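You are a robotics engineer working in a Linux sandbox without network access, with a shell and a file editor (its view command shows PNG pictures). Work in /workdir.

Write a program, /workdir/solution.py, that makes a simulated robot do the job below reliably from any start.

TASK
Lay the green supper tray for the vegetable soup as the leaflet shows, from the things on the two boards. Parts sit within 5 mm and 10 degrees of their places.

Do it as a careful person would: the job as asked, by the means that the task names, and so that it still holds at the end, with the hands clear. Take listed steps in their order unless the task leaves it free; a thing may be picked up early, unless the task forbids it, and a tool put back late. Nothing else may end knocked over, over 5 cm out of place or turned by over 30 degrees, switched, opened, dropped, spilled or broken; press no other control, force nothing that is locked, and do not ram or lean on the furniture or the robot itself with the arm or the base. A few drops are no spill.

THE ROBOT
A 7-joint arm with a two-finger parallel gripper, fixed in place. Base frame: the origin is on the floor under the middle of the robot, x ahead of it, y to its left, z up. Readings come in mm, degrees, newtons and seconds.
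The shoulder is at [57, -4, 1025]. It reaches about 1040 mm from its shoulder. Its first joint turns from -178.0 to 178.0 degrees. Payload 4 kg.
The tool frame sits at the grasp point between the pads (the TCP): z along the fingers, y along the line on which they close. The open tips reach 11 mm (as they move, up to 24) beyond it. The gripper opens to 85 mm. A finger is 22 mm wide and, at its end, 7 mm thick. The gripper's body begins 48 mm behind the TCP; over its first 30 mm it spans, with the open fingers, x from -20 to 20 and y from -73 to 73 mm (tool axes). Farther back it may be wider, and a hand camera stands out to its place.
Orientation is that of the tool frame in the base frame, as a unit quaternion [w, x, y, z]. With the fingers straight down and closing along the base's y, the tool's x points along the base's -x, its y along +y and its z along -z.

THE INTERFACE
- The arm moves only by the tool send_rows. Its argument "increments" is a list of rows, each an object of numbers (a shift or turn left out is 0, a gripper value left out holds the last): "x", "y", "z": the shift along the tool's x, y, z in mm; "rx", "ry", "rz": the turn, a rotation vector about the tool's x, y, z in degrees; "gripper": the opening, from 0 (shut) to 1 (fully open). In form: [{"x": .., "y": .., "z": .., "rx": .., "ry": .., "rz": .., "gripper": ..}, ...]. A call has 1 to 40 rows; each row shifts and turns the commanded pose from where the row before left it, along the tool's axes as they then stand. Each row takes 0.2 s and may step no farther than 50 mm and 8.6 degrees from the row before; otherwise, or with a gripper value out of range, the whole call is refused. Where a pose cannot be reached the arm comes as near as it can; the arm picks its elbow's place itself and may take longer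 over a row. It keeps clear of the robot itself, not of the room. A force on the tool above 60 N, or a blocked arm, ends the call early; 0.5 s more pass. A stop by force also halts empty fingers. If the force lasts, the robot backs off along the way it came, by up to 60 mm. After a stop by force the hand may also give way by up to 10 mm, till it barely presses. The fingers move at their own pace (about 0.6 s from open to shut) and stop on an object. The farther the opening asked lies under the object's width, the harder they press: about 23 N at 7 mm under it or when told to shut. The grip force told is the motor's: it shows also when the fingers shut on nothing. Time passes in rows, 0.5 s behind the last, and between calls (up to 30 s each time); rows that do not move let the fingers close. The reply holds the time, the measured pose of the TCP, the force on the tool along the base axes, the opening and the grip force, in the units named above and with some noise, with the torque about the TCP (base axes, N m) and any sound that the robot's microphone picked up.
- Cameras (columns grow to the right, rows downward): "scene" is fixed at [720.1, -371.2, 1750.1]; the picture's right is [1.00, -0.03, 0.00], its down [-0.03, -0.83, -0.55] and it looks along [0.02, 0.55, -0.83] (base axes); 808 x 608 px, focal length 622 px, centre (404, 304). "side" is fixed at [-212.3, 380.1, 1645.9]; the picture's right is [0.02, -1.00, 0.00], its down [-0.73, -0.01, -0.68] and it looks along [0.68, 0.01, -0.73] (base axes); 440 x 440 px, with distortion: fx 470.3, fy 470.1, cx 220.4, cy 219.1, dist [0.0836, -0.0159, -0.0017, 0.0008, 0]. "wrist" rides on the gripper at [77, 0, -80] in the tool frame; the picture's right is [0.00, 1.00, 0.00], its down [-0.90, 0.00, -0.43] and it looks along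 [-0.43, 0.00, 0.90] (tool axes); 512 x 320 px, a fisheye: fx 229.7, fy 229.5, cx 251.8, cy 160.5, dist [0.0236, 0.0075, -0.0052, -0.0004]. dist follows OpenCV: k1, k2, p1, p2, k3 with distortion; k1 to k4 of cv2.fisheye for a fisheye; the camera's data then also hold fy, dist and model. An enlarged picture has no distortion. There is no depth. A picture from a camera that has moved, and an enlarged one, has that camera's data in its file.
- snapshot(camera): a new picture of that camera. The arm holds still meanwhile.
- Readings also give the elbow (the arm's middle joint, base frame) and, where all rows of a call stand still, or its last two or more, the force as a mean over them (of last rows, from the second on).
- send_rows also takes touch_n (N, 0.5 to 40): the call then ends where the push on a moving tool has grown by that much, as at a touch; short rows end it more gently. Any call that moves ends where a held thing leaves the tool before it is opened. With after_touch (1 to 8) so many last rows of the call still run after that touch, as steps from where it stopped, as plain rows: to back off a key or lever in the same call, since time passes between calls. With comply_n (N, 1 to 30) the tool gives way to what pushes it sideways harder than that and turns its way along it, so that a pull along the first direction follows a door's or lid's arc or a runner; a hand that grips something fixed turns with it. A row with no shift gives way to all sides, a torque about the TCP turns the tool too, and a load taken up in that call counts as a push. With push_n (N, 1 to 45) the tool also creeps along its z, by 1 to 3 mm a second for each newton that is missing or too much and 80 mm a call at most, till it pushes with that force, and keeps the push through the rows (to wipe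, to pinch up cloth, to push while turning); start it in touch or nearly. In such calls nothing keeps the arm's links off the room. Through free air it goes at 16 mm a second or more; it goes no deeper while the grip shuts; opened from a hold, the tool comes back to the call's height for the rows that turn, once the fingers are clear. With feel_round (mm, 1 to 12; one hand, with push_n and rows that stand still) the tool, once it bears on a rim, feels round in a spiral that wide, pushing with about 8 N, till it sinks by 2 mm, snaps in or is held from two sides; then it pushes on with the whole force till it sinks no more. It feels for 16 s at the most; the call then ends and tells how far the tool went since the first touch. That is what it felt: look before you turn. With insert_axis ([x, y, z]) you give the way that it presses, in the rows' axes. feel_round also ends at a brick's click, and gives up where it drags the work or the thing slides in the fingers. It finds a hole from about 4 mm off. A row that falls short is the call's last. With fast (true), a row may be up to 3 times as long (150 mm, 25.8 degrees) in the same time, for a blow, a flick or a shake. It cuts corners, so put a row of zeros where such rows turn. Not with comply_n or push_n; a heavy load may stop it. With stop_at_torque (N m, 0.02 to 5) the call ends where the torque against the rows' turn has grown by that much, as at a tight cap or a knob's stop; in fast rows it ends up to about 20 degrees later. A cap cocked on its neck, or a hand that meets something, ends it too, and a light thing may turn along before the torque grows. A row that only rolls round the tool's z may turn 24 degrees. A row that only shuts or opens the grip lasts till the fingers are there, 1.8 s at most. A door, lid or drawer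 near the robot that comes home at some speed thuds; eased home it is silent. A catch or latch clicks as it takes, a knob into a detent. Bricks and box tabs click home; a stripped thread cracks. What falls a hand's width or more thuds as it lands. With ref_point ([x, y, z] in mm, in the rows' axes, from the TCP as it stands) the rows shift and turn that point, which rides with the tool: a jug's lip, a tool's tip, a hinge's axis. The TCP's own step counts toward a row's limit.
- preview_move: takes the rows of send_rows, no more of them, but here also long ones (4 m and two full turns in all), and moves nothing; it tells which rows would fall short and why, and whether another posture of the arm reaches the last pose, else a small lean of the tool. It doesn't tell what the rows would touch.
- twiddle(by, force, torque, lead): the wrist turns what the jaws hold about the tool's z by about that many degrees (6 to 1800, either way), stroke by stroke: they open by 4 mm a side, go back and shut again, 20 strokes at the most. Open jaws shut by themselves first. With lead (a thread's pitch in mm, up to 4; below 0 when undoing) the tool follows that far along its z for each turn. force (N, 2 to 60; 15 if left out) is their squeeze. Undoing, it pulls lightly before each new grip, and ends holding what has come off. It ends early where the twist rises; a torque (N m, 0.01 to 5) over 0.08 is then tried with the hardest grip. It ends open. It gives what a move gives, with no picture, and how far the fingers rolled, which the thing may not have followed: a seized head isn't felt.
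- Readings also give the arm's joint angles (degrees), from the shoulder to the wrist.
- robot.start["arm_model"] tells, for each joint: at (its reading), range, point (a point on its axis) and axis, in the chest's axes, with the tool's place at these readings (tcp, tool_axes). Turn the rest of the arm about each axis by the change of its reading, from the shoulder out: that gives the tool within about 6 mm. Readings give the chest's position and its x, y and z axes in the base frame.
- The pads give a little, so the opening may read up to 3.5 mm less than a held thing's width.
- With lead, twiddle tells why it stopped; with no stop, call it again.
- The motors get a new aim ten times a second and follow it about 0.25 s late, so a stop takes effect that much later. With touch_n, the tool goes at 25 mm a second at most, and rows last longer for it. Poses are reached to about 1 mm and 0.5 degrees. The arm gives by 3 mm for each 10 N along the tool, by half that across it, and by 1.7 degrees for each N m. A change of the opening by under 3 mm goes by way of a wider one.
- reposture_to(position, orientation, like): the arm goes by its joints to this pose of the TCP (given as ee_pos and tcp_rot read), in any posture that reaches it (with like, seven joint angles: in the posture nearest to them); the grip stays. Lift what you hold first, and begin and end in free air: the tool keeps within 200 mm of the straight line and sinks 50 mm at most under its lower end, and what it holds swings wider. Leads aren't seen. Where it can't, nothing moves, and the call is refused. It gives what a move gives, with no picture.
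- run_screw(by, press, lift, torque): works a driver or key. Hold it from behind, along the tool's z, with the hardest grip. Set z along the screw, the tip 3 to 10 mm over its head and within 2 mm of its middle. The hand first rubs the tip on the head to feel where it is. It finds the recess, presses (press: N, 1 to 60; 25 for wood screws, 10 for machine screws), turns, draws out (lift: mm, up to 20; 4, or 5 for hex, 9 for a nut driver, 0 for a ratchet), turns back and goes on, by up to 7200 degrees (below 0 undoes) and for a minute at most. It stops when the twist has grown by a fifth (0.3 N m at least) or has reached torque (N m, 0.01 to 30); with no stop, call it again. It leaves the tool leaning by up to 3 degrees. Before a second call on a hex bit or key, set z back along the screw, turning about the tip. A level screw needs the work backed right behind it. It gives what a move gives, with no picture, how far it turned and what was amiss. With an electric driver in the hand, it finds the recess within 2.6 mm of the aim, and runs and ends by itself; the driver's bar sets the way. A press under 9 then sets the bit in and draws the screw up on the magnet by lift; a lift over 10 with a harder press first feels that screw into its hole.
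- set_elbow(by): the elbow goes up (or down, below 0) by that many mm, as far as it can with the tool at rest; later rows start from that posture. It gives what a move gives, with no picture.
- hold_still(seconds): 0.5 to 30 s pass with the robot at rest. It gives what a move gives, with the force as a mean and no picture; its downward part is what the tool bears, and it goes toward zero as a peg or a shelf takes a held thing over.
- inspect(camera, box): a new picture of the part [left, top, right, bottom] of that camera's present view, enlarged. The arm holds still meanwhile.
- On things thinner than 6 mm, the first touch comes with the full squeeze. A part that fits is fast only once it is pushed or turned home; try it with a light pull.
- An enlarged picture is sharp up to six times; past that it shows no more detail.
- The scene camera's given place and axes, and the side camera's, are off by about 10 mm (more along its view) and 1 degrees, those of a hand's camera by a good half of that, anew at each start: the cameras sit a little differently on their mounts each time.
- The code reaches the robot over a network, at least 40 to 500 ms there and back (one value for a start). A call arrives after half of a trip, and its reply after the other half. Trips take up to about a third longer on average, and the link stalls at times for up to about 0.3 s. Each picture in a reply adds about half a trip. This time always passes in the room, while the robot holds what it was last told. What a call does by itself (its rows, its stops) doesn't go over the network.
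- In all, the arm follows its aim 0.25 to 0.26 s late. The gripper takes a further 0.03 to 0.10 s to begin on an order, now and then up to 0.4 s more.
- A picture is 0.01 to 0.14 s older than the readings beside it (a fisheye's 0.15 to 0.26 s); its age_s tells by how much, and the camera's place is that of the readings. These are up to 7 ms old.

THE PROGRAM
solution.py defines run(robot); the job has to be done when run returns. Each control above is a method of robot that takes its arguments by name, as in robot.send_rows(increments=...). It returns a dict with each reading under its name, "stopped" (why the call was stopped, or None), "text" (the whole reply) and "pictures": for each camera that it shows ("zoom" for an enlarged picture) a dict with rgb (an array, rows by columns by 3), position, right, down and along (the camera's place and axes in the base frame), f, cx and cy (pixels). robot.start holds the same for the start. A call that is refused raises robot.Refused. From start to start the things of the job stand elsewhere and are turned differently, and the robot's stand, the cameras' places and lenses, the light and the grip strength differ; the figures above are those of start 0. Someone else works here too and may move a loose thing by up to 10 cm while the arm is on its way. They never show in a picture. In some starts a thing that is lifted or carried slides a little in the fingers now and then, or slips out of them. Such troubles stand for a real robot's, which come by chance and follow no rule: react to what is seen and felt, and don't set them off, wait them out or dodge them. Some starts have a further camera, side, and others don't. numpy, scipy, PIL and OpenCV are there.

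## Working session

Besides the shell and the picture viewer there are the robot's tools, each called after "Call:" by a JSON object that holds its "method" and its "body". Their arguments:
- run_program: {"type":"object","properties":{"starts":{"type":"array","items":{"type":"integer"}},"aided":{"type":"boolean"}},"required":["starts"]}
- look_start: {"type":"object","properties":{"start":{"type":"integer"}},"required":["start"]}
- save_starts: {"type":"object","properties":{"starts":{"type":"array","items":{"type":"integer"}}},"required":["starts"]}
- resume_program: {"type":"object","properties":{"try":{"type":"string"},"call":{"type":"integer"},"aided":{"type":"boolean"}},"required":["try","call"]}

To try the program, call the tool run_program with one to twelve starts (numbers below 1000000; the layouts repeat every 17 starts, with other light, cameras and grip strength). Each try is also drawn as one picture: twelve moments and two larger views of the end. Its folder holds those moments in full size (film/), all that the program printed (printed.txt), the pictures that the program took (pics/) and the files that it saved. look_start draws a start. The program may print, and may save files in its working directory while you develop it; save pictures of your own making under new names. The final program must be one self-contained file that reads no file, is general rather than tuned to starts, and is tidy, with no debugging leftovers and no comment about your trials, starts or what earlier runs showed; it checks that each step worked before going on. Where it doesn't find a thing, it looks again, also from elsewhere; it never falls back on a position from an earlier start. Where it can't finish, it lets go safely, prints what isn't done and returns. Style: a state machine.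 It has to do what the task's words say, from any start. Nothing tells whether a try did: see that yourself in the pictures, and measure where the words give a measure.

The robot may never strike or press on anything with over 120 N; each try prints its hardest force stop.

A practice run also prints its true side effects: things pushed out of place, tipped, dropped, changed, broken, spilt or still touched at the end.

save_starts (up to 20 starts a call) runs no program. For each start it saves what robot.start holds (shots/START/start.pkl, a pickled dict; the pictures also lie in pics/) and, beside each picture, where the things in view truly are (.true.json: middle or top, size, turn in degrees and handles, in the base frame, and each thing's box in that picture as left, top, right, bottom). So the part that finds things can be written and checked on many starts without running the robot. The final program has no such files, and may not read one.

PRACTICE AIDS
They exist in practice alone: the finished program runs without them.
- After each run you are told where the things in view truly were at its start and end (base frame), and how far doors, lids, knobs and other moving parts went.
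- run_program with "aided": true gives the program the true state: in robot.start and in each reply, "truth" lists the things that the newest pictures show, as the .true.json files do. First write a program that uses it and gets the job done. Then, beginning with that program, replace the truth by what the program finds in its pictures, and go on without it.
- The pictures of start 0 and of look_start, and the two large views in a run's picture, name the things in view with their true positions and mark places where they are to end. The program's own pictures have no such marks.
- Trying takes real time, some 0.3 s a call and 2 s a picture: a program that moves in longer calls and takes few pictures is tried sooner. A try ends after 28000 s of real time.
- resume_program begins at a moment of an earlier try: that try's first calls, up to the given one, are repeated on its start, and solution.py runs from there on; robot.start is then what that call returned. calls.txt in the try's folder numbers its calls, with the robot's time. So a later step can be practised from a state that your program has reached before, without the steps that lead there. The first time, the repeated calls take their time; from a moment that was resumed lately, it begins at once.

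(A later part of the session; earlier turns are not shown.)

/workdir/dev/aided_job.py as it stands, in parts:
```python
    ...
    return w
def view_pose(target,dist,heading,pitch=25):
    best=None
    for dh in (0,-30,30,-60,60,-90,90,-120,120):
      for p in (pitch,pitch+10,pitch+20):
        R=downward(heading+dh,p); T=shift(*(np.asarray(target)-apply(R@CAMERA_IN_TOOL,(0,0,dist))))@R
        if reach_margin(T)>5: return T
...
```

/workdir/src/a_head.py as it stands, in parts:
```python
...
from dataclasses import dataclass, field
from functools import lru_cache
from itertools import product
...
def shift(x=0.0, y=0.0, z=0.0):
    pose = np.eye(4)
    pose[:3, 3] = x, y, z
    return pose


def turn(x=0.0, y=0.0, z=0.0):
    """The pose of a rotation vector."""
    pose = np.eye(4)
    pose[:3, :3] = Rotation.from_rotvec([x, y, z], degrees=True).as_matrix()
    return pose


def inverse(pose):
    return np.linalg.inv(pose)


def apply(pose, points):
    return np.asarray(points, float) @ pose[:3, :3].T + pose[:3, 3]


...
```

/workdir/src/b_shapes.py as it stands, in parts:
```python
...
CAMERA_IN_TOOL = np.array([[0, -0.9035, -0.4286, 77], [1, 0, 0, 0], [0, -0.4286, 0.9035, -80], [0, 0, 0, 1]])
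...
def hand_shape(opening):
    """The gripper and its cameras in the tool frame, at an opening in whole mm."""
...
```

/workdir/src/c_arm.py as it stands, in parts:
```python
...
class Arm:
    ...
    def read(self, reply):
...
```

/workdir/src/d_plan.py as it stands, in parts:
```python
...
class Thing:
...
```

Call:
{"method": "run_program", "body": {"starts": [22,24,25,26,27,28,29,30,31,32], "aided": true}}

```text
start 22: the program ran to its end; ended at 45 s after 16 calls; force stops 0; side effects: none; picture: runs/011_start22/film.png
truly, at the start (base frame, mm): green supper tray middle [540.0, 298.0, 738.0], turned -37.0 degrees; cruet block middle [809.0, 131.0, 752.0], turned -44.0 degrees; olive oil cruet middle [695.0, 137.0, 797.0], turned -44.0 degrees; salt pot middle [646.0, 87.0, 769.0], turned -44.0 degrees; pepper pot middle [745.0, 88.0, 769.0], turned -44.0 degrees; almond oil cruet middle [696.0, 38.0, 797.0], turned -44.0 degrees; yellow saucer middle [255.0, 644.0, 749.0], turned -38.0 degrees; yellow bowl middle [372.0, 555.0, 766.0], turned -38.0 degrees; toast rack middle [305.0, 470.0, 754.0], turned 52.0 degrees; toast half middle [774.0, -52.0, 768.0], turned -44.0 degrees; toast half middle [799.0, -26.0, 768.0], turned -44.0 degrees; toast half middle [824.0, 0.0, 768.0], turned -44.0 degrees; yellow spoon middle [201.0, 549.0, 750.0], turned -38.0 degrees; beech board middle [288.0, 569.0, 734.0], turned -38.0 degrees
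truly, at the end (base frame, mm): green supper tray middle [540.0, 298.0, 738.0], turned -37.0 degrees; cruet block middle [809.0, 131.0, 752.0], turned -44.0 degrees; olive oil cruet middle [695.0, 137.0, 797.0], turned -44.0 degrees; salt pot middle [646.0, 87.0, 769.0], turned -44.0 degrees; pepper pot middle [745.0, 88.0, 769.0], turned -44.0 degrees; almond oil cruet middle [696.0, 38.0, 797.0], turned -44.0 degrees; yellow saucer middle [255.0, 644.0, 749.0], turned -38.0 degrees; yellow bowl middle [372.0, 555.0, 766.0], turned -38.0 degrees; toast rack middle [305.0, 470.0, 754.0], turned 52.0 degrees; toast half middle [774.0, -52.0, 768.0], turned -44.0 degrees; toast half middle [799.0, -26.0, 768.0], turned -44.0 degrees; toast half middle [824.0, 0.0, 768.0], turned -44.0 degrees; yellow spoon middle [201.0, 549.0, 750.0], turned -38.0 degrees; beech board middle [778.0, 63.0, 742.0], turned -44.0 degrees; soup bowl middle [905.0, -164.0, 758.0], turned -48.0 degrees; soup spoon middle [1015.0, 123.0, 741.0], turned 37.0 degrees

start 24: the program ran to its end; ended at 38 s after 16 calls; force stops 0; side effects: none; picture: runs/011_start24/film.png
truly, at the start (base frame, mm): green supper tray middle [517.0, 325.0, 738.0], turned -40.0 degrees; cruet block middle [807.0, 155.0, 752.0], turned -47.0 degrees; olive oil cruet middle [694.0, 166.0, 797.0], turned -47.0 degrees; salt pot middle [643.0, 119.0, 769.0], turned -47.0 degrees; pepper pot middle [742.0, 115.0, 769.0], turned -47.0 degrees; almond oil cruet middle [691.0, 67.0, 797.0], turned -47.0 degrees; yellow saucer middle [248.0, 647.0, 749.0], turned -50.0 degrees; yellow bowl middle [345.0, 536.0, 766.0], turned -50.0 degrees; toast rack middle [262.0, 466.0, 754.0],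 turned 40.0 degrees; toast half middle [763.0, -26.0, 768.0], turned -47.0 degrees; toast half middle [790.0, -2.0, 768.0], turned -47.0 degrees; toast half middle [816.0, 23.0, 768.0], turned -47.0 degrees; yellow spoon middle [176.0, 564.0, 750.0], turned -50.0 degrees
truly, at the end (base frame, mm): green supper tray middle [517.0, 325.0, 738.0], turned -40.0 degrees; cruet block middle [807.0, 155.0, 752.0], turned -47.0 degrees; olive oil cruet middle [694.0, 166.0, 797.0], turned -47.0 degrees; salt pot middle [643.0, 119.0, 769.0], turned -47.0 degrees; pepper pot middle [742.0, 115.0, 769.0], turned -47.0 degrees; almond oil cruet middle [691.0, 67.0, 797.0], turned -47.0 degrees; yellow saucer middle [248.0, 647.0, 749.0], turned -50.0 degrees; yellow bowl middle [345.0, 536.0, 766.0], turned -50.0 degrees; toast rack middle [262.0, 466.0, 754.0], turned 40.0 degrees; toast half middle [763.0, -26.0, 768.0], turned -47.0 degrees; toast half middle [790.0, -2.0, 768.0], turned -47.0 degrees; toast half middle [816.0, 23.0, 768.0], turned -47.0 degrees; yellow spoon middle [176.0, 564.0, 750.0], turned -50.0 degrees; beech board middle [773.0, 89.0, 742.0], turned -47.0 degrees; soup bowl middle [932.0, -122.0, 758.0], turned -44.0 degrees; soup spoon middle [1015.0, 124.0, 741.0], turned 37.0 degrees

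start 25: the program ran to its end; ended at 41 s after 16 calls; force stops 0; side effects: none; picture: runs/011_start25/film.png
truly, at the start (base frame, mm): green supper tray middle [528.0, 301.0, 738.0], turned -41.0 degrees; cruet block middle [801.0, 143.0, 752.0], turned -43.0 degrees; olive oil cruet middle [688.0, 146.0, 797.0], turned -43.0 degrees; salt pot middle [640.0, 94.0, 769.0], turned -43.0 degrees; pepper pot middle [739.0, 98.0, 769.0], turned -43.0 degrees; almond oil cruet middle [691.0, 47.0, 797.0], turned -43.0 degrees; yellow saucer middle [298.0, 651.0, 749.0], turned -45.0 degrees; yellow bowl middle [403.0, 548.0, 766.0], turned -45.0 degrees; toast rack middle [326.0, 472.0, 754.0], turned 45.0 degrees; toast half middle [771.0, -41.0, 768.0], turned -43.0 degrees; toast half middle [795.0, -15.0, 768.0], turned -43.0 degrees; toast half middle [820.0, 12.0, 768.0], turned -43.0 degrees; yellow spoon middle [233.0, 564.0, 750.0], turned -45.0 degrees
truly, at the end (base frame, mm): green supper tray middle [528.0, 301.0, 738.0], turned -41.0 degrees; cruet block middle [801.0, 143.0, 752.0], turned -43.0 degrees; olive oil cruet middle [688.0, 146.0, 797.0], turned -43.0 degrees; salt pot middle [640.0, 94.0, 769.0], turned -43.0 degrees; pepper pot middle [739.0, 98.0, 769.0], turned -43.0 degrees; almond oil cruet middle [691.0, 47.0, 797.0], turned -43.0 degrees; yellow saucer middle [298.0, 651.0, 749.0], turned -45.0 degrees; yellow bowl middle [403.0, 548.0, 766.0], turned -45.0 degrees; toast rack middle [326.0, 472.0, 754.0], turned 45.0 degrees; toast half middle [771.0, -41.0, 768.0], turned -43.0 degrees; toast half middle [795.0, -15.0, 768.0], turned -43.0 degrees; toast half middle [820.0, 12.0, 768.0], turned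 -43.0 degrees; yellow spoon middle [233.0, 564.0, 750.0], turned -45.0 degrees; beech board middle [772.0, 74.0, 742.0], turned -43.0 degrees; soup bowl middle [980.0, -93.0, 758.0], turned -53.0 degrees; soup spoon middle [1015.0, 124.0, 741.0], turned 37.0 degrees

start 26: the program ran to its end; ended at 38 s after 16 calls; force stops 0; side effects: none; picture: runs/011_start26/film.png
truly, at the start (base frame, mm): green supper tray middle [525.0, 308.0, 738.0], turned -46.0 degrees; cruet block middle [800.0, 149.0, 752.0], turned -45.0 degrees; olive oil cruet middle [687.0, 155.0, 797.0], turned -45.0 degrees; salt pot middle [638.0, 105.0, 769.0], turned -45.0 degrees; pepper pot middle [737.0, 106.0, 769.0], turned -45.0 degrees; almond oil cruet middle [688.0, 56.0, 797.0], turned -45.0 degrees; yellow saucer middle [292.0, 669.0, 749.0], turned -49.0 degrees; yellow bowl middle [390.0, 559.0, 766.0], turned -49.0 degrees; toast rack middle [309.0, 488.0, 754.0], turned 41.0 degrees; toast half middle [765.0, -34.0, 768.0], turned -45.0 degrees; toast half middle [790.0, -8.0, 768.0], turned -45.0 degrees; toast half middle [815.0, 17.0, 768.0], turned -45.0 degrees; yellow spoon middle [221.0, 585.0, 750.0], turned -49.0 degrees; beech board middle [310.0, 589.0, 734.0], turned -49.0 degrees
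truly, at the end (base frame, mm): green supper tray middle [525.0, 308.0, 738.0], turned -46.0 degrees; cruet block middle [800.0, 149.0, 752.0], turned -45.0 degrees; olive oil cruet middle [687.0, 155.0, 797.0], turned -45.0 degrees; salt pot middle [638.0, 105.0, 769.0], turned -45.0 degrees; pepper pot middle [737.0, 106.0, 769.0], turned -45.0 degrees; almond oil cruet middle [688.0, 56.0, 797.0], turned -45.0 degrees; yellow saucer middle [292.0, 669.0, 749.0], turned -49.0 degrees; yellow bowl middle [390.0, 559.0, 766.0], turned -49.0 degrees; toast rack middle [309.0, 488.0, 754.0], turned 41.0 degrees; toast half middle [765.0, -34.0, 768.0], turned -45.0 degrees; toast half middle [790.0, -8.0, 768.0], turned -45.0 degrees; toast half middle [815.0, 17.0, 768.0], turned -45.0 degrees; yellow spoon middle [221.0, 585.0, 750.0], turned -49.0 degrees; beech board middle [769.0, 81.0, 742.0], turned -45.0 degrees; soup bowl middle [924.0, -82.0, 758.0], turned -42.0 degrees; soup spoon middle [1015.0, 124.0, 741.0], turned 37.0 degrees

start 27: the program ran to its end; ended at 37 s after 16 calls; force stops 0; side effects: none; picture: runs/011_start27/film.png
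truly, at the start (base frame, mm): green supper tray middle [544.0, 303.0, 738.0], turned -47.0 degrees; cruet block middle [789.0, 115.0, 752.0], turned -44.0 degrees; olive oil cruet middle [676.0, 120.0, 797.0], turned -44.0 degrees; salt pot middle [627.0, 69.0, 769.0], turned -44.0 degrees; pepper pot middle [726.0, 71.0, 769.0], turned -44.0 degrees; almond oil cruet middle [678.0, 21.0, 797.0], turned -44.0 degrees; yellow saucer middle [253.0, 637.0, 749.0], turned -41.0 degrees; yellow bowl middle [365.0, 541.0, 766.0], turned -41.0 degrees; toast rack middle [293.0, 460.0, 754.0], turned 49.0 degrees; toast half middle [756.0, -68.0, 768.0], turned -44.0 degrees; toast half middle [781.0, -42.0, 768.0], turned -44.0 degrees; toast half middle [806.0, -17.0, 768.0], turned -44.0 degrees; yellow spoon middle [194.0, 545.0, 750.0], turned -41.0 degrees; beech board middle [282.0, 561.0, 734.0], turned -41.0 degrees
truly, at the end (base frame, mm): green supper tray middle [544.0, 303.0, 738.0], turned -47.0 degrees; cruet block middle [789.0, 115.0, 752.0], turned -44.0 degrees; olive oil cruet middle [676.0, 120.0, 797.0], turned -44.0 degrees; salt pot middle [627.0, 69.0, 769.0], turned -44.0 degrees; pepper pot middle [726.0, 71.0, 769.0], turned -44.0 degrees; almond oil cruet middle [678.0, 21.0, 797.0], turned -44.0 degrees; yellow saucer middle [253.0, 637.0, 749.0], turned -41.0 degrees; yellow bowl middle [365.0, 541.0, 766.0], turned -41.0 degrees; toast rack middle [293.0, 460.0, 754.0], turned 49.0 degrees; toast half middle [756.0, -68.0, 768.0], turned -44.0 degrees; toast half middle [781.0, -42.0, 768.0], turned -44.0 degrees; toast half middle [806.0, -17.0, 768.0], turned -44.0 degrees; yellow spoon middle [194.0, 545.0, 750.0], turned -41.0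 degrees; beech board middle [758.0, 47.0, 742.0], turned -44.0 degrees; soup bowl middle [977.0, -103.0, 758.0], turned -73.0 degrees; soup spoon middle [1015.0, 123.0, 741.0], turned 37.0 degrees

start 28: the program ran to its end; ended at 43 s after 16 calls; force stops 0; side effects: none; picture: runs/011_start28/film.png
truly, at the start (base frame, mm): green supper tray middle [514.0, 330.0, 738.0], turned -44.0 degrees; cruet block middle [786.0, 114.0, 752.0], turned -43.0 degrees; olive oil cruet middle [673.0, 118.0, 797.0], turned -43.0 degrees; salt pot middle [625.0, 67.0, 769.0], turned -43.0 degrees; pepper pot middle [724.0, 70.0, 769.0], turned -43.0 degrees; almond oil cruet middle [675.0, 19.0, 797.0], turned -43.0 degrees; yellow saucer middle [254.0, 627.0, 749.0], turned -50.0 degrees; yellow bowl middle [350.0, 516.0, 766.0], turned -50.0 degrees; toast rack middle [267.0, 446.0, 754.0], turned 40.0 degrees; toast half middle [754.0, -69.0, 768.0], turned -43.0 degrees; toast half middle [779.0, -43.0, 768.0], turned -43.0 degrees; toast half middle [804.0, -17.0, 768.0], turned -43.0 degrees; yellow spoon middle [181.0, 545.0, 750.0], turned -50.0 degrees; beech board middle [271.0, 547.0, 734.0], turned -50.0 degrees
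truly, at the end (base frame, mm): green supper tray middle [514.0, 330.0, 738.0], turned -44.0 degrees; cruet block middle [786.0, 114.0, 752.0], turned -43.0 degrees; olive oil cruet middle [673.0, 118.0, 797.0], turned -43.0 degrees; salt pot middle [625.0, 67.0, 769.0], turned -43.0 degrees; pepper pot middle [724.0, 70.0, 769.0], turned -43.0 degrees; almond oil cruet middle [675.0, 19.0, 797.0], turned -43.0 degrees; yellow saucer middle [254.0, 627.0, 749.0], turned -50.0 degrees; yellow bowl middle [350.0, 516.0, 766.0], turned -50.0 degrees; toast rack middle [267.0, 446.0, 754.0], turned 40.0 degrees; toast half middle [754.0, -69.0, 768.0], turned -43.0 degrees; toast half middle [779.0, -43.0, 768.0], turned -43.0 degrees; toast half middle [804.0, -17.0, 768.0], turned -43.0 degrees; yellow spoon middle [181.0, 545.0, 750.0], turned -50.0 degrees; beech board middle [756.0, 46.0, 742.0], turned -43.0 degrees; soup bowl middle [1001.0, -104.0, 758.0], turned -57.0 degrees; soup spoon middle [1015.0, 123.0, 741.0], turned 37.0 degrees

start 29: the program ran to its end; ended at 40 s after 16 calls; force stops 0; side effects: none; picture: runs/011_start29/film.png
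truly, at the start (base frame, mm): green supper tray middle [538.0, 299.0, 738.0], turned -37.0 degrees; cruet block middle [791.0, 112.0, 752.0], turned -46.0 degrees; olive oil cruet middle [678.0, 121.0, 797.0], turned -46.0 degrees; salt pot middle [628.0, 72.0, 769.0], turned -46.0 degrees; pepper pot middle [727.0, 70.0, 769.0], turned -46.0 degrees; almond oil cruet middle [677.0, 22.0, 797.0], turned -46.0 degrees; yellow saucer middle [243.0, 644.0, 749.0], turned -47.0 degrees; yellow bowl middle [345.0, 538.0, 766.0], turned -47.0 degrees; toast rack middle [266.0, 464.0, 754.0], turned 43.0 degrees; toast half middle [752.0, -70.0, 768.0], turned -46.0 degrees; toast half middle [778.0, -45.0, 768.0], turned -46.0 degrees; toast half middle [804.0, -20.0, 768.0], turned -46.0 degrees; yellow spoon middle [176.0, 558.0, 750.0], turned -47.0 degrees; beech board middle [265.0, 565.0, 734.0], turned -47.0 degrees
truly, at the end (base frame, mm): green supper tray middle [538.0, 299.0, 738.0], turned -37.0 degrees; cruet block middle [791.0, 112.0, 752.0], turned -46.0 degrees; olive oil cruet middle [678.0, 121.0, 797.0], turned -46.0 degrees; salt pot middle [628.0, 72.0, 769.0], turned -46.0 degrees; pepper pot middle [727.0, 70.0, 769.0], turned -46.0 degrees; almond oil cruet middle [677.0, 22.0, 797.0], turned -46.0 degrees; yellow saucer middle [243.0, 644.0, 749.0], turned -47.0 degrees; yellow bowl middle [345.0, 538.0, 766.0], turned -47.0 degrees; toast rack middle [266.0, 464.0, 754.0], turned 43.0 degrees; toast half middle [752.0, -70.0, 768.0], turned -46.0 degrees; toast half middle [778.0, -45.0, 768.0], turned -46.0 degrees; toast half middle [804.0, -20.0, 768.0], turned -46.0 degrees; yellow spoon middle [176.0, 558.0, 750.0], turned -47.0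 degrees; beech board middle [759.0, 45.0, 742.0], turned -46.0 degrees; soup bowl middle [1008.0, -95.0, 758.0], turned -35.0 degrees; soup spoon middle [1015.0, 123.0, 741.0], turned 37.0 degrees

start 30: the program ran to its end; ended at 40 s after 16 calls; force stops 0; side effects: none; picture: runs/011_start30/film.png
truly, at the start (base frame, mm): green supper tray middle [530.0, 320.0, 738.0], turned -41.0 degrees; cruet block middle [805.0, 161.0, 752.0], turned -45.0 degrees; olive oil cruet middle [692.0, 167.0, 797.0], turned -45.0 degrees; salt pot middle [642.0, 117.0, 769.0], turned -45.0 degrees; pepper pot middle [741.0, 118.0, 769.0], turned -45.0 degrees; almond oil cruet middle [692.0, 68.0, 797.0], turned -45.0 degrees; yellow saucer middle [247.0, 633.0, 749.0], turned -37.0 degrees; yellow bowl middle [366.0, 546.0, 766.0], turned -37.0 degrees; toast rack middle [301.0, 460.0, 754.0], turned 53.0 degrees; toast half middle [769.0, -22.0, 768.0], turned -45.0 degrees; toast half middle [794.0, 4.0, 768.0], turned -45.0 degrees; toast half middle [820.0, 29.0, 768.0], turned -45.0 degrees; yellow spoon middle [195.0, 537.0, 750.0], turned -37.0 degrees; beech board middle [773.0, 93.0, 742.0], turned -45.0 degrees; soup bowl middle [887.0, -148.0, 758.0], turned -44.0 degrees
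truly, at the end (base frame, mm): green supper tray middle [530.0, 320.0, 738.0], turned -41.0 degrees; cruet block middle [805.0, 161.0, 752.0], turned -45.0 degrees; olive oil cruet middle [692.0, 167.0, 797.0], turned -45.0 degrees; salt pot middle [642.0, 117.0, 769.0], turned -45.0 degrees; pepper pot middle [741.0, 118.0, 769.0], turned -45.0 degrees; almond oil cruet middle [692.0, 68.0, 797.0], turned -45.0 degrees; yellow saucer middle [247.0, 633.0, 749.0], turned -37.0 degrees; yellow bowl middle [366.0, 546.0, 766.0], turned -37.0 degrees; toast rack middle [301.0, 460.0, 754.0], turned 53.0 degrees; toast half middle [769.0, -22.0, 768.0], turned -45.0 degrees; toast half middle [794.0, 4.0, 768.0], turned -45.0 degrees; toast half middle [820.0, 29.0, 768.0], turned -45.0 degrees; yellow spoon middle [195.0, 537.0, 750.0], turned -37.0 degrees; beech board middle [773.0, 93.0, 742.0], turned -45.0 degrees; soup bowl middle [887.0, -148.0, 758.0], turned -44.0 degrees; soup spoon middle [1015.0, 124.0, 741.0], turned 37.0 degrees

start 31: the program ran to its end; ended at 41 s after 16 calls; force stops 0; side effects: none; picture: runs/011_start31/film.png
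truly, at the start (base frame, mm): green supper tray middle [533.0, 320.0, 738.0], turned -43.0 degrees; cruet block middle [809.0, 122.0, 752.0], turned -46.0 degrees; olive oil cruet middle [696.0, 131.0, 797.0], turned -46.0 degrees; salt pot middle [645.0, 83.0, 769.0], turned -46.0 degrees; pepper pot middle [744.0, 81.0, 769.0], turned -46.0 degrees; almond oil cruet middle [694.0, 32.0, 797.0], turned -46.0 degrees; yellow saucer middle [264.0, 678.0, 749.0], turned -49.0 degrees; yellow bowl middle [361.0, 568.0, 766.0], turned -49.0 degrees; toast rack middle [280.0, 498.0, 754.0], turned 41.0 degrees; toast half middle [768.0, -60.0, 768.0], turned -46.0 degrees; toast half middle [794.0, -35.0, 768.0], turned -46.0 degrees; toast half middle [820.0, -10.0, 768.0], turned -46.0 degrees; yellow spoon middle [193.0, 595.0, 750.0], turned -49.0 degrees; beech board middle [776.0, 55.0, 742.0], turned -46.0 degrees; bread plate middle [728.0, 468.0, 749.0], turned -45.0 degrees; bread slice middle [746.0, 473.0, 769.0]
truly, at the end (base frame, mm): green supper tray middle [533.0, 320.0, 738.0], turned -43.0 degrees; cruet block middle [809.0, 122.0, 752.0], turned -46.0 degrees; olive oil cruet middle [696.0, 131.0, 797.0], turned -46.0 degrees; salt pot middle [645.0, 83.0, 769.0], turned -46.0 degrees; pepper pot middle [744.0, 81.0, 769.0], turned -46.0 degrees; almond oil cruet middle [694.0, 32.0, 797.0], turned -46.0 degrees; yellow saucer middle [264.0, 678.0, 749.0], turned -49.0 degrees; yellow bowl middle [361.0, 568.0, 766.0], turned -49.0 degrees; toast rack middle [280.0, 498.0, 754.0], turned 41.0 degrees; toast half middle [768.0, -60.0, 768.0], turned -46.0 degrees; toast half middle [794.0, -35.0, 768.0], turned -46.0 degrees; toast half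 middle [820.0, -10.0, 768.0], turned -46.0 degrees; yellow spoon middle [193.0, 595.0, 750.0], turned -49.0 degrees; beech board middle [776.0, 55.0, 742.0], turned -46.0 degrees; soup bowl middle [936.0, -121.0, 758.0], turned -41.0 degrees; soup spoon middle [1015.0, 124.0, 741.0], turned 37.0 degrees

start 32: the program ran to its end; ended at 39 s after 16 calls; force stops 0; side effects: none; picture: runs/011_start32/film.png
truly, at the start (base frame, mm): green supper tray middle [518.0, 320.0, 738.0], turned -45.0 degrees; cruet block middle [813.0, 136.0, 752.0], turned -52.0 degrees; olive oil cruet middle [701.0, 156.0, 797.0], turned -52.0 degrees; salt pot middle [646.0, 112.0, 769.0], turned -52.0 degrees; pepper pot middle [745.0, 101.0, 769.0], turned -52.0 degrees; almond oil cruet middle [690.0, 58.0, 797.0], turned -52.0 degrees; yellow saucer middle [290.0, 655.0, 749.0], turned -54.0 degrees; yellow bowl middle [379.0, 538.0, 766.0], turned -54.0 degrees; toast rack middle [292.0, 474.0, 754.0], turned 36.0 degrees; toast half middle [755.0, -41.0, 768.0], turned -52.0 degrees; toast half middle [783.0, -19.0, 768.0], turned -52.0 degrees; toast half middle [812.0, 3.0, 768.0], turned -52.0 degrees; yellow spoon middle [213.0, 578.0, 750.0], turned -54.0 degrees; beech board middle [773.0, 73.0, 742.0], turned -52.0 degrees; bread plate middle [728.0, 467.0, 749.0], turned -45.0 degrees; bread slice middle [746.0, 473.0, 769.0]
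truly, at the end (base frame, mm): green supper tray middle [518.0, 320.0, 738.0], turned -45.0 degrees; cruet block middle [813.0, 136.0, 752.0], turned -52.0 degrees; olive oil cruet middle [701.0, 156.0, 797.0], turned -52.0 degrees; salt pot middle [646.0, 112.0, 769.0], turned -52.0 degrees; pepper pot middle [745.0, 101.0, 769.0], turned -52.0 degrees; almond oil cruet middle [690.0, 58.0, 797.0], turned -52.0 degrees; yellow saucer middle [290.0, 655.0, 749.0], turned -54.0 degrees; yellow bowl middle [379.0, 538.0, 766.0], turned -54.0 degrees; toast rack middle [292.0, 474.0, 754.0], turned 36.0 degrees; toast half middle [755.0, -41.0, 768.0], turned -52.0 degrees; toast half middle [783.0, -19.0, 768.0], turned -52.0 degrees; toast half middle [812.0, 3.0, 768.0], turned -52.0 degrees; yellow spoon middle [213.0, 578.0, 750.0], turned -54.0 degrees; beech board middle [773.0, 73.0, 742.0], turned -52.0 degrees; soup bowl middle [933.0, -151.0, 758.0], turned -59.0 degrees; soup spoon middle [1015.0, 123.0, 741.0], turned 37.0 degrees
```

```bash
cd /workdir
cat > dev/data.py <<'E'
import sys,pickle,glob,cv2,numpy as np
sys.path.insert(0,'/workdir')
def load(path):
    L=pickle.load(open(path+'/log.pkl','rb'))
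    for e in L:
        if 'jpg' in e['pic']: e['pic']['rgb']=cv2.imdecode(e['pic']['jpg'],1)
    return L
SURVEYS=sorted(glob.glob('/workdir/runs/011_*'))
FULL=sorted(glob.glob('/workdir/runs/009_*')+glob.glob('/workdir/runs/010_*'))
def sheet(ims,out='/workdir/pics/a.png',cols=4,S=450):
    o=[]
    for im in ims:
        f=S/max(im.shape[:2]); im=cv2.resize(im,None,fx=f,fy=f,interpolation=cv2.INTER_AREA if f<1 else cv2.INTER_CUBIC); c=np.zeros((S,S,3),np.uint8); c[:im.shape[0],:im.shape[1]]=im if im.ndim==3 else im[...,None]; o.append(c)
    while len(o)%cols: o.append(np.zeros((S,S,3),np.uint8))
    cv2.imwrite(out,np.vstack([np.hstack(o[k:k+cols]) for k in range(0,len(o),cols)])[:,:,::-1])
E
python - <<'E'
from dev.data import *
ims=[]
for r in SURVEYS:
    L=load(r); ims+=[L[5]['pic']['rgb'][40:400,70:430],L[6]['pic']['rgb'][40:400,70:430]]
sheet(ims,cols=5,S=360)
E
```

```text
(no output)
```

View /workdir/pics/a.png

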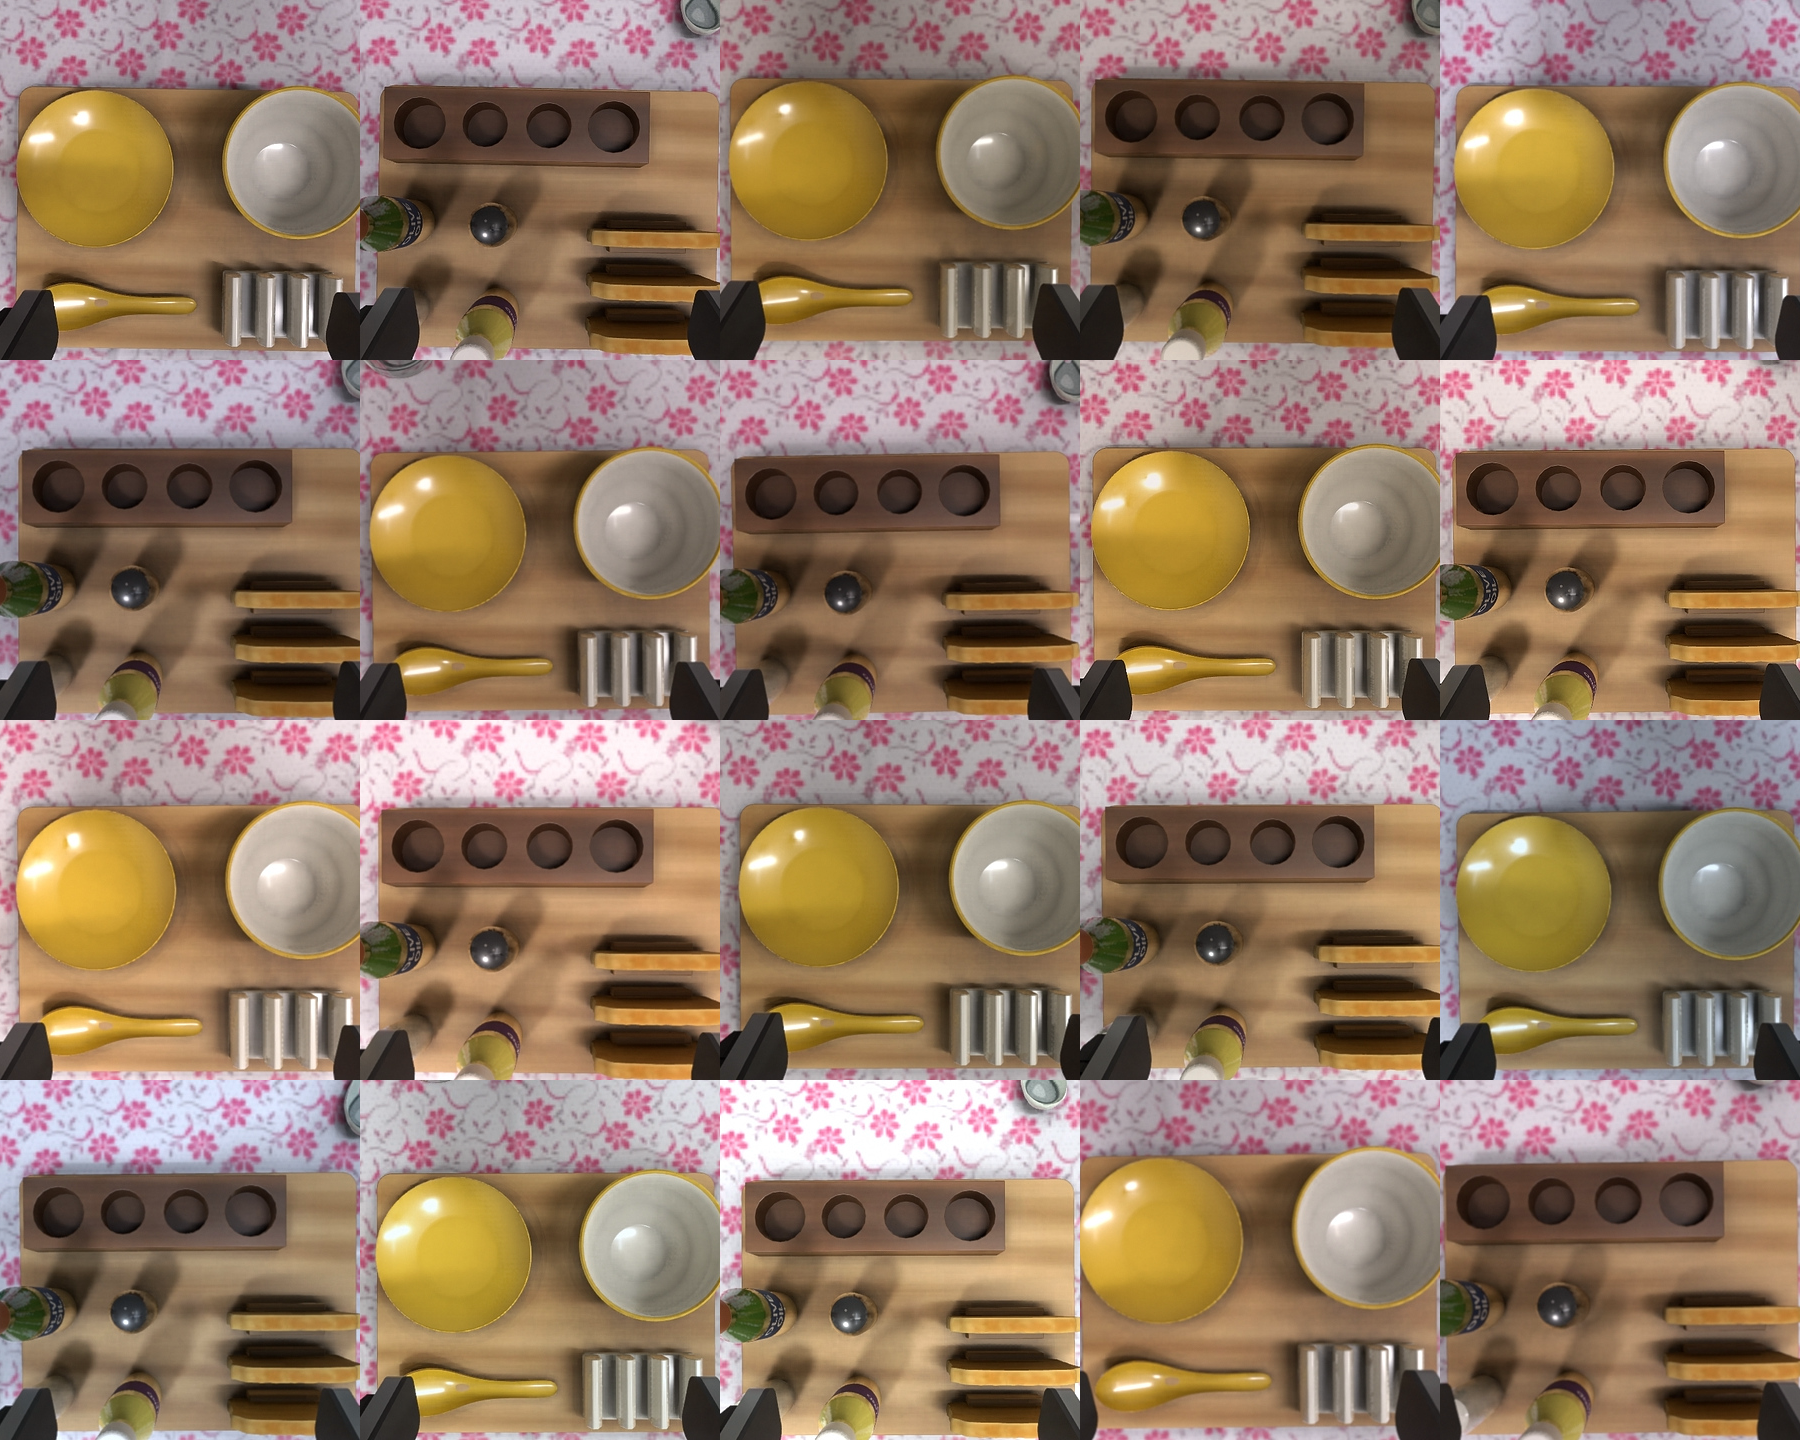

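```bash
cd /workdir; cat > src/e_picture.py <<'E'


# ---------------------------------------------------------------- pictures

def sample(image, pixels):
    """The image's values at pixel positions, zero outside it."""
    flat = pixels.reshape(-1, 2).astype(np.float32)
    grid = np.resize(flat, (len(flat) // 1000 + 1, 1000, 2))
    values = cv2.remap(image, grid, None, cv2.INTER_LINEAR).reshape(-1, *image.shape[2:])
    return values[:len(flat)].reshape(*pixels.shape[:-1], *image.shape[2:])


def camera_pose(data):
    pose = np.eye(4)
    pose[:3] = np.column_stack([data['right'], data['down'], data['along'], data['position']])
    return pose


class Picture:
    """An enlarged picture, which is free of distortion, with the hand as it stood."""

    def __init__(self, data, opening=None):
        self.rgb = data['rgb']
        self.given = self.pose = camera_pose(data)
        self.focal, self.centre = data['f'], np.array([data['cx'], data['cy']]) - 0.5
        self.hand = None
        if opening is not None:
            self.hand = Thing('hand', hand_shape(round(opening)), self.given @ inverse(CAMERA_IN_TOOL))
        self.white = np.full(3, 200.0)
        self.colour_maps = {}

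    @property
    def eye(self):
        return self.pose[:3, 3]

    def project(self, points):
        local = (points - self.eye) @ self.pose[:3, :3]
        return self.centre + self.focal * local[..., :2] / np.maximum(local[..., 2:], 1.0)

    def scale(self, points):
        """Pixels for each mm at the points."""
        return self.focal / np.maximum((points - self.eye) @ self.pose[:3, 2], 1.0)

    def rays(self, pixels):
        """In the camera's own axes."""
        return np.column_stack([(pixels - self.centre) / self.focal, np.ones(len(pixels))])

    def shows(self, pixels):
        return ((pixels > 3) & (pixels < np.array(self.rgb.shape[1::-1]) - 4)).all(-1)

    def cover(self, things):
        """A mask of the pixels that none of the things hides."""
        mask = np.ones(self.rgb.shape[:2], np.uint8)
        for thing in things:
            for solid in thing.shape.solids:
                corners = apply(thing.pose, solid.corners)
                if ((corners - self.eye) @ self.pose[:3, 2]).min() > 15:
                    cv2.fillConvexPoly(mask, cv2.convexHull(self.project(corners).round().astype(np.int32)), 0)
        return mask

    def free(self):
        return cv2.erode(self.cover([self.hand] if self.hand else []), np.ones((7, 7)))

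    @cached_property
    def tones(self):
        """Logarithmic brightness, redness and yellowness, against the cloth's white."""
        logs = np.log(cv2.GaussianBlur((self.rgb / self.white).astype(np.float32), None, 0.8) + 0.05)
        return cv2.transform(logs, np.array([[1 / 3, 1 / 3, 1 / 3], [1, -1, 0], [0, 1, -1]]))

    @cached_property
    def slopes(self):
        return [cv2.Sobel(self.tones, -1, *order, scale=1 / 8) for order in ((1, 0), (0, 1))]


def white_of(pictures):
    """The colour of the cloth's ground, which is the commonest bright and nearly grey one."""
    pixels = np.vstack([picture.rgb[::4, ::4][picture.free()[::4, ::4] > 0] for picture in pictures]) + 1.0
    white = np.ones(3)
    for spread in (0.3, 0.12, 0.08):
        grey = pixels[np.ptp(np.log(pixels / white), axis=1) < spread]
        white = np.median(grey[grey.sum(1) >= np.median(grey.sum(1))], axis=0)
    return white


def peak_offset(before, peak, after):
    """Where the parabola through three samples has its top."""
    return 0.5 * (before - after) / np.minimum(before - 2 * peak + after, -1e-9)


def cloth_matches(pictures, table, reach):
    """Pairs of rays, from two pictures each, to the same spot of the tablecloth's print."""
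    half, size = 20, 1300
    origin = np.append(np.mean([picture.eye[:2] for picture in pictures], axis=0) - size / 2, table)
    ground = origin + np.dstack([*np.meshgrid(np.arange(size), np.arange(size)), np.zeros((size, size))])
    plans = []
    for picture in pictures:
        pixels = picture.project(ground).astype(np.float32)
        sharp = cv2.remap(picture.free(), pixels, None, cv2.INTER_NEAREST) & (picture.scale(ground) > 0.45)
        plans.append((cv2.remap(picture.tones[..., 1].copy(), pixels, None, cv2.INTER_CUBIC),
                      cv2.erode(sharp, np.ones((2 * half, 2 * half)))))
    matches = []
    for a, (plan, usable) in enumerate(plans):
        spots = cv2.goodFeaturesToTrack(plan, 250, 0.05, 20, mask=usable, blockSize=11)
        for (x, y), b in product([] if spots is None else spots[:, 0].astype(int), range(a + 1, len(plans))):
            wide = half + reach
            if not (plans[b][1][y, x] and wide <= min(x, y) and max(x, y) < size - wide):
                continue
            likeness = cv2.matchTemplate(plans[b][0][y - wide:y + wide + 1, x - wide:x + wide + 1],
                                         plan[y - half:y + half + 1, x - half:x + half + 1], cv2.TM_CCOEFF_NORMED)
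            _, best, _, (i, j) = cv2.minMaxLoc(likeness)
            if best > 0.85 and 0 < min(i, j) and max(i, j) < 2 * reach:
                moved = (i - reach + peak_offset(*likeness[j, i - 1:i + 2]),
                         j - reach + peak_offset(*likeness[j - 1:j + 2, i]), 0)
                matches.append([[k, *pictures[k].rays(pictures[k].project(spot[None]))[0]]
                                for k, spot in ((a, ground[y, x]), (b, ground[y, x] + moved))])
    return np.array(matches).reshape(-1, 2, 4)


def calibrate(pictures, table):
    """How the hand camera sits on its mount and how high the table is; None if the pictures don't tell."""
    def mount(values):
        return shift(*values[:3]) @ turn(*values[3:6])

    def misfit(values):
        poses = np.array([picture.given @ mount(values) for picture in pictures])[matches[..., 0].astype(int)]
        rays = np.einsum('mkij,mkj->mki', poses[..., :3, :3], matches[..., 1:])
        spots = poses[..., :2, 3] + rays[..., :2] * ((values[6] - poses[..., 2, 3]) / rays[..., 2])[..., None]
        return (spots[:, 0] - spots[:, 1]).ravel()

    values = np.array([0, 0, 0, 0, 0, 0, table], float)
    for reach, tolerance in ((25, 2.0), (3, 0.4)):
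        matches = cloth_matches(pictures, values[6], reach)
        if len(matches) < 60:
            return None
        values = least_squares(misfit, values, loss='cauchy', f_scale=tolerance).x
        for picture in pictures:
            picture.pose = picture.given @ mount(values)
    print(len(matches),np.median(np.abs(misfit(values))).round(2),values.round(2))
    return (mount(values), float(values[6])) if np.median(np.abs(misfit(values))) < 0.5 else None
E
sed -i 's/from functools import lru_cache/from functools import cached_property, lru_cache/' src/a_head.py
cat > dev/lib.py <<'E'
import glob as _g
for _f in sorted(_g.glob('/workdir/src/[a-z]_*.py')): exec(compile(open(_f).read(),_f,'exec'))
_s=open('/workdir/dev/aided_job.py').read(); exec(_s[:_s.index('def view_pose')])
from dev.data import *
import time
E
python - <<'E'
from dev.lib import *
out={}
for r in SURVEYS+FULL:
    L=load(r); P=[Picture(e['pic'],e['gap']) for e in L if e['tag'] in ('survey','board')]; t=time.time()
    w=white_of(P)
    for p in P: p.white=w
    print(r[-11:],w,[int(white_of([p])[1]) for p in P],end=' '); c=calibrate(P,730); out[r]=(w,*c); print('   ',round(time.time()-t,1))
pickle.dump(out,open('dev/calib.pkl','wb'))
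E
```

```text
011_start22 [197. 187. 197.] [185, 207, 202, 179, 172, 178, 192] 547 0.13 [-3.8200e+00  1.3000e+00 -1.0100e+00  4.5000e-01  3.4000e-01 -5.4000e-01
  7.2978e+02]
    7.8
011_start24 [179. 167. 164.] [166, 170, 167, 167, 156, 164, 177] 511 0.16 [ 6.1000e-01  9.8000e-01 -1.1100e+00 -6.5000e-01  5.1000e-01 -7.0000e-01
  7.2999e+02]
    6.6
011_start25 [198. 191. 206.] [189, 219, 179, 190, 180, 195, 188] 570 0.16 [-1.8700e+00  1.2000e-01  2.0100e+00  3.8000e-01 -1.2000e-01 -3.0000e-02
  7.3055e+02]
    5.5
011_start26 [197. 184. 191.] [193, 202, 178, 186, 167, 173, 188] 578 0.16 [ 4.5000e-01 -4.0000e+00 -4.1100e+00 -1.5000e-01  4.9000e-01  1.0000e-01
  7.3039e+02]
    4.7
011_start27 [228. 215. 211.] [235, 246, 202, 198, 185, 190, 224] 537 0.16 [ 2.100e-01 -2.210e+00 -6.400e-01 -4.000e-02  2.100e-01  3.100e-01
  7.309e+02]
    5.3
011_start28 [242. 226. 229.] [236, 240, 194, 217, 206, 215, 237] 518 0.11 [-1.5200e+00 -4.2500e+00  4.6200e+00 -3.7000e-01 -6.3000e-01 -3.2000e-01
  7.2942e+02]
    6.6
011_start29 [211. 203. 204.] [208, 236, 194, 185, 185, 176, 218] 551 0.19 [-6.1500e+00 -6.8000e-01  7.5000e-01 -2.5000e-01  2.8000e-01 -3.4000e-01
  7.3052e+02]
    7.0
011_start30 [195. 202. 221.] [198, 224, 200, 204, 179, 174, 222] 547 0.13 [ 9.3000e-01 -4.6800e+00 -4.5200e+00 -4.1000e-01 -3.5000e-01  1.5000e-01
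  7.2939e+02]
    7.8
011_start31 [245. 245. 250.] [255, 247, 244, 250, 212, 212, 255] 554 0.18 [-1.200e+00 -1.800e+00 -5.420e+00  5.900e-01 -8.000e-02  1.400e-01
  7.302e+02]
    8.6
011_start32 [219. 207. 216.] [220, 222, 202, 215, 186, 195, 207] 550 0.12 [ 5.950e+00  1.650e+00  1.074e+01 -7.000e-02 -1.400e-01  2.400e-01
  7.299e+02]
    7.0
/009_start0 [195. 183. 188.] [179, 206, 178, 168, 177] 369 0.12 [-1.0800e+00 -7.2000e-01 -8.9800e+00  1.1000e-01  1.8000e-01 -1.0000e-01
  7.2958e+02]
    6.2
/009_start6 [196. 184. 192.] [197, 190, 162, 181, 177] 433 0.12 [-3.5700e+00 -5.6600e+00 -9.9600e+00  4.0000e-01 -2.7000e-01 -1.6000e-01
  7.2998e+02]
    6.7
/010_start1 [190. 183. 192.] [194, 187, 174, 175, 175] 404 0.15 [ 2.1600e+00 -4.4000e-01 -1.8500e+00  4.3000e-01 -1.1000e-01  2.2000e-01
  7.2961e+02]
    5.7
/010_start2 [216. 210. 212.] [223, 215, 193, 211, 176] 362 0.1 [ 6.240e+00  2.080e+00  6.070e+00  1.700e-01 -4.200e-01  8.000e-02
  7.304e+02]
    4.6
/010_start3 [187. 178. 175.] [184, 187, 157, 173, 170] 351 0.13 [-9.6000e-01 -2.2700e+00 -5.2700e+00 -4.0000e-01  1.3000e-01 -4.9000e-01
  7.3031e+02]
    5.3
/010_start4 [204. 194. 198.] [205, 203, 178, 192, 179] 436 0.13 [-4.6300e+00  2.1500e+00 -6.9400e+00  1.6000e-01  2.2000e-01  4.2000e-01
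  7.3028e+02]
    4.7
```

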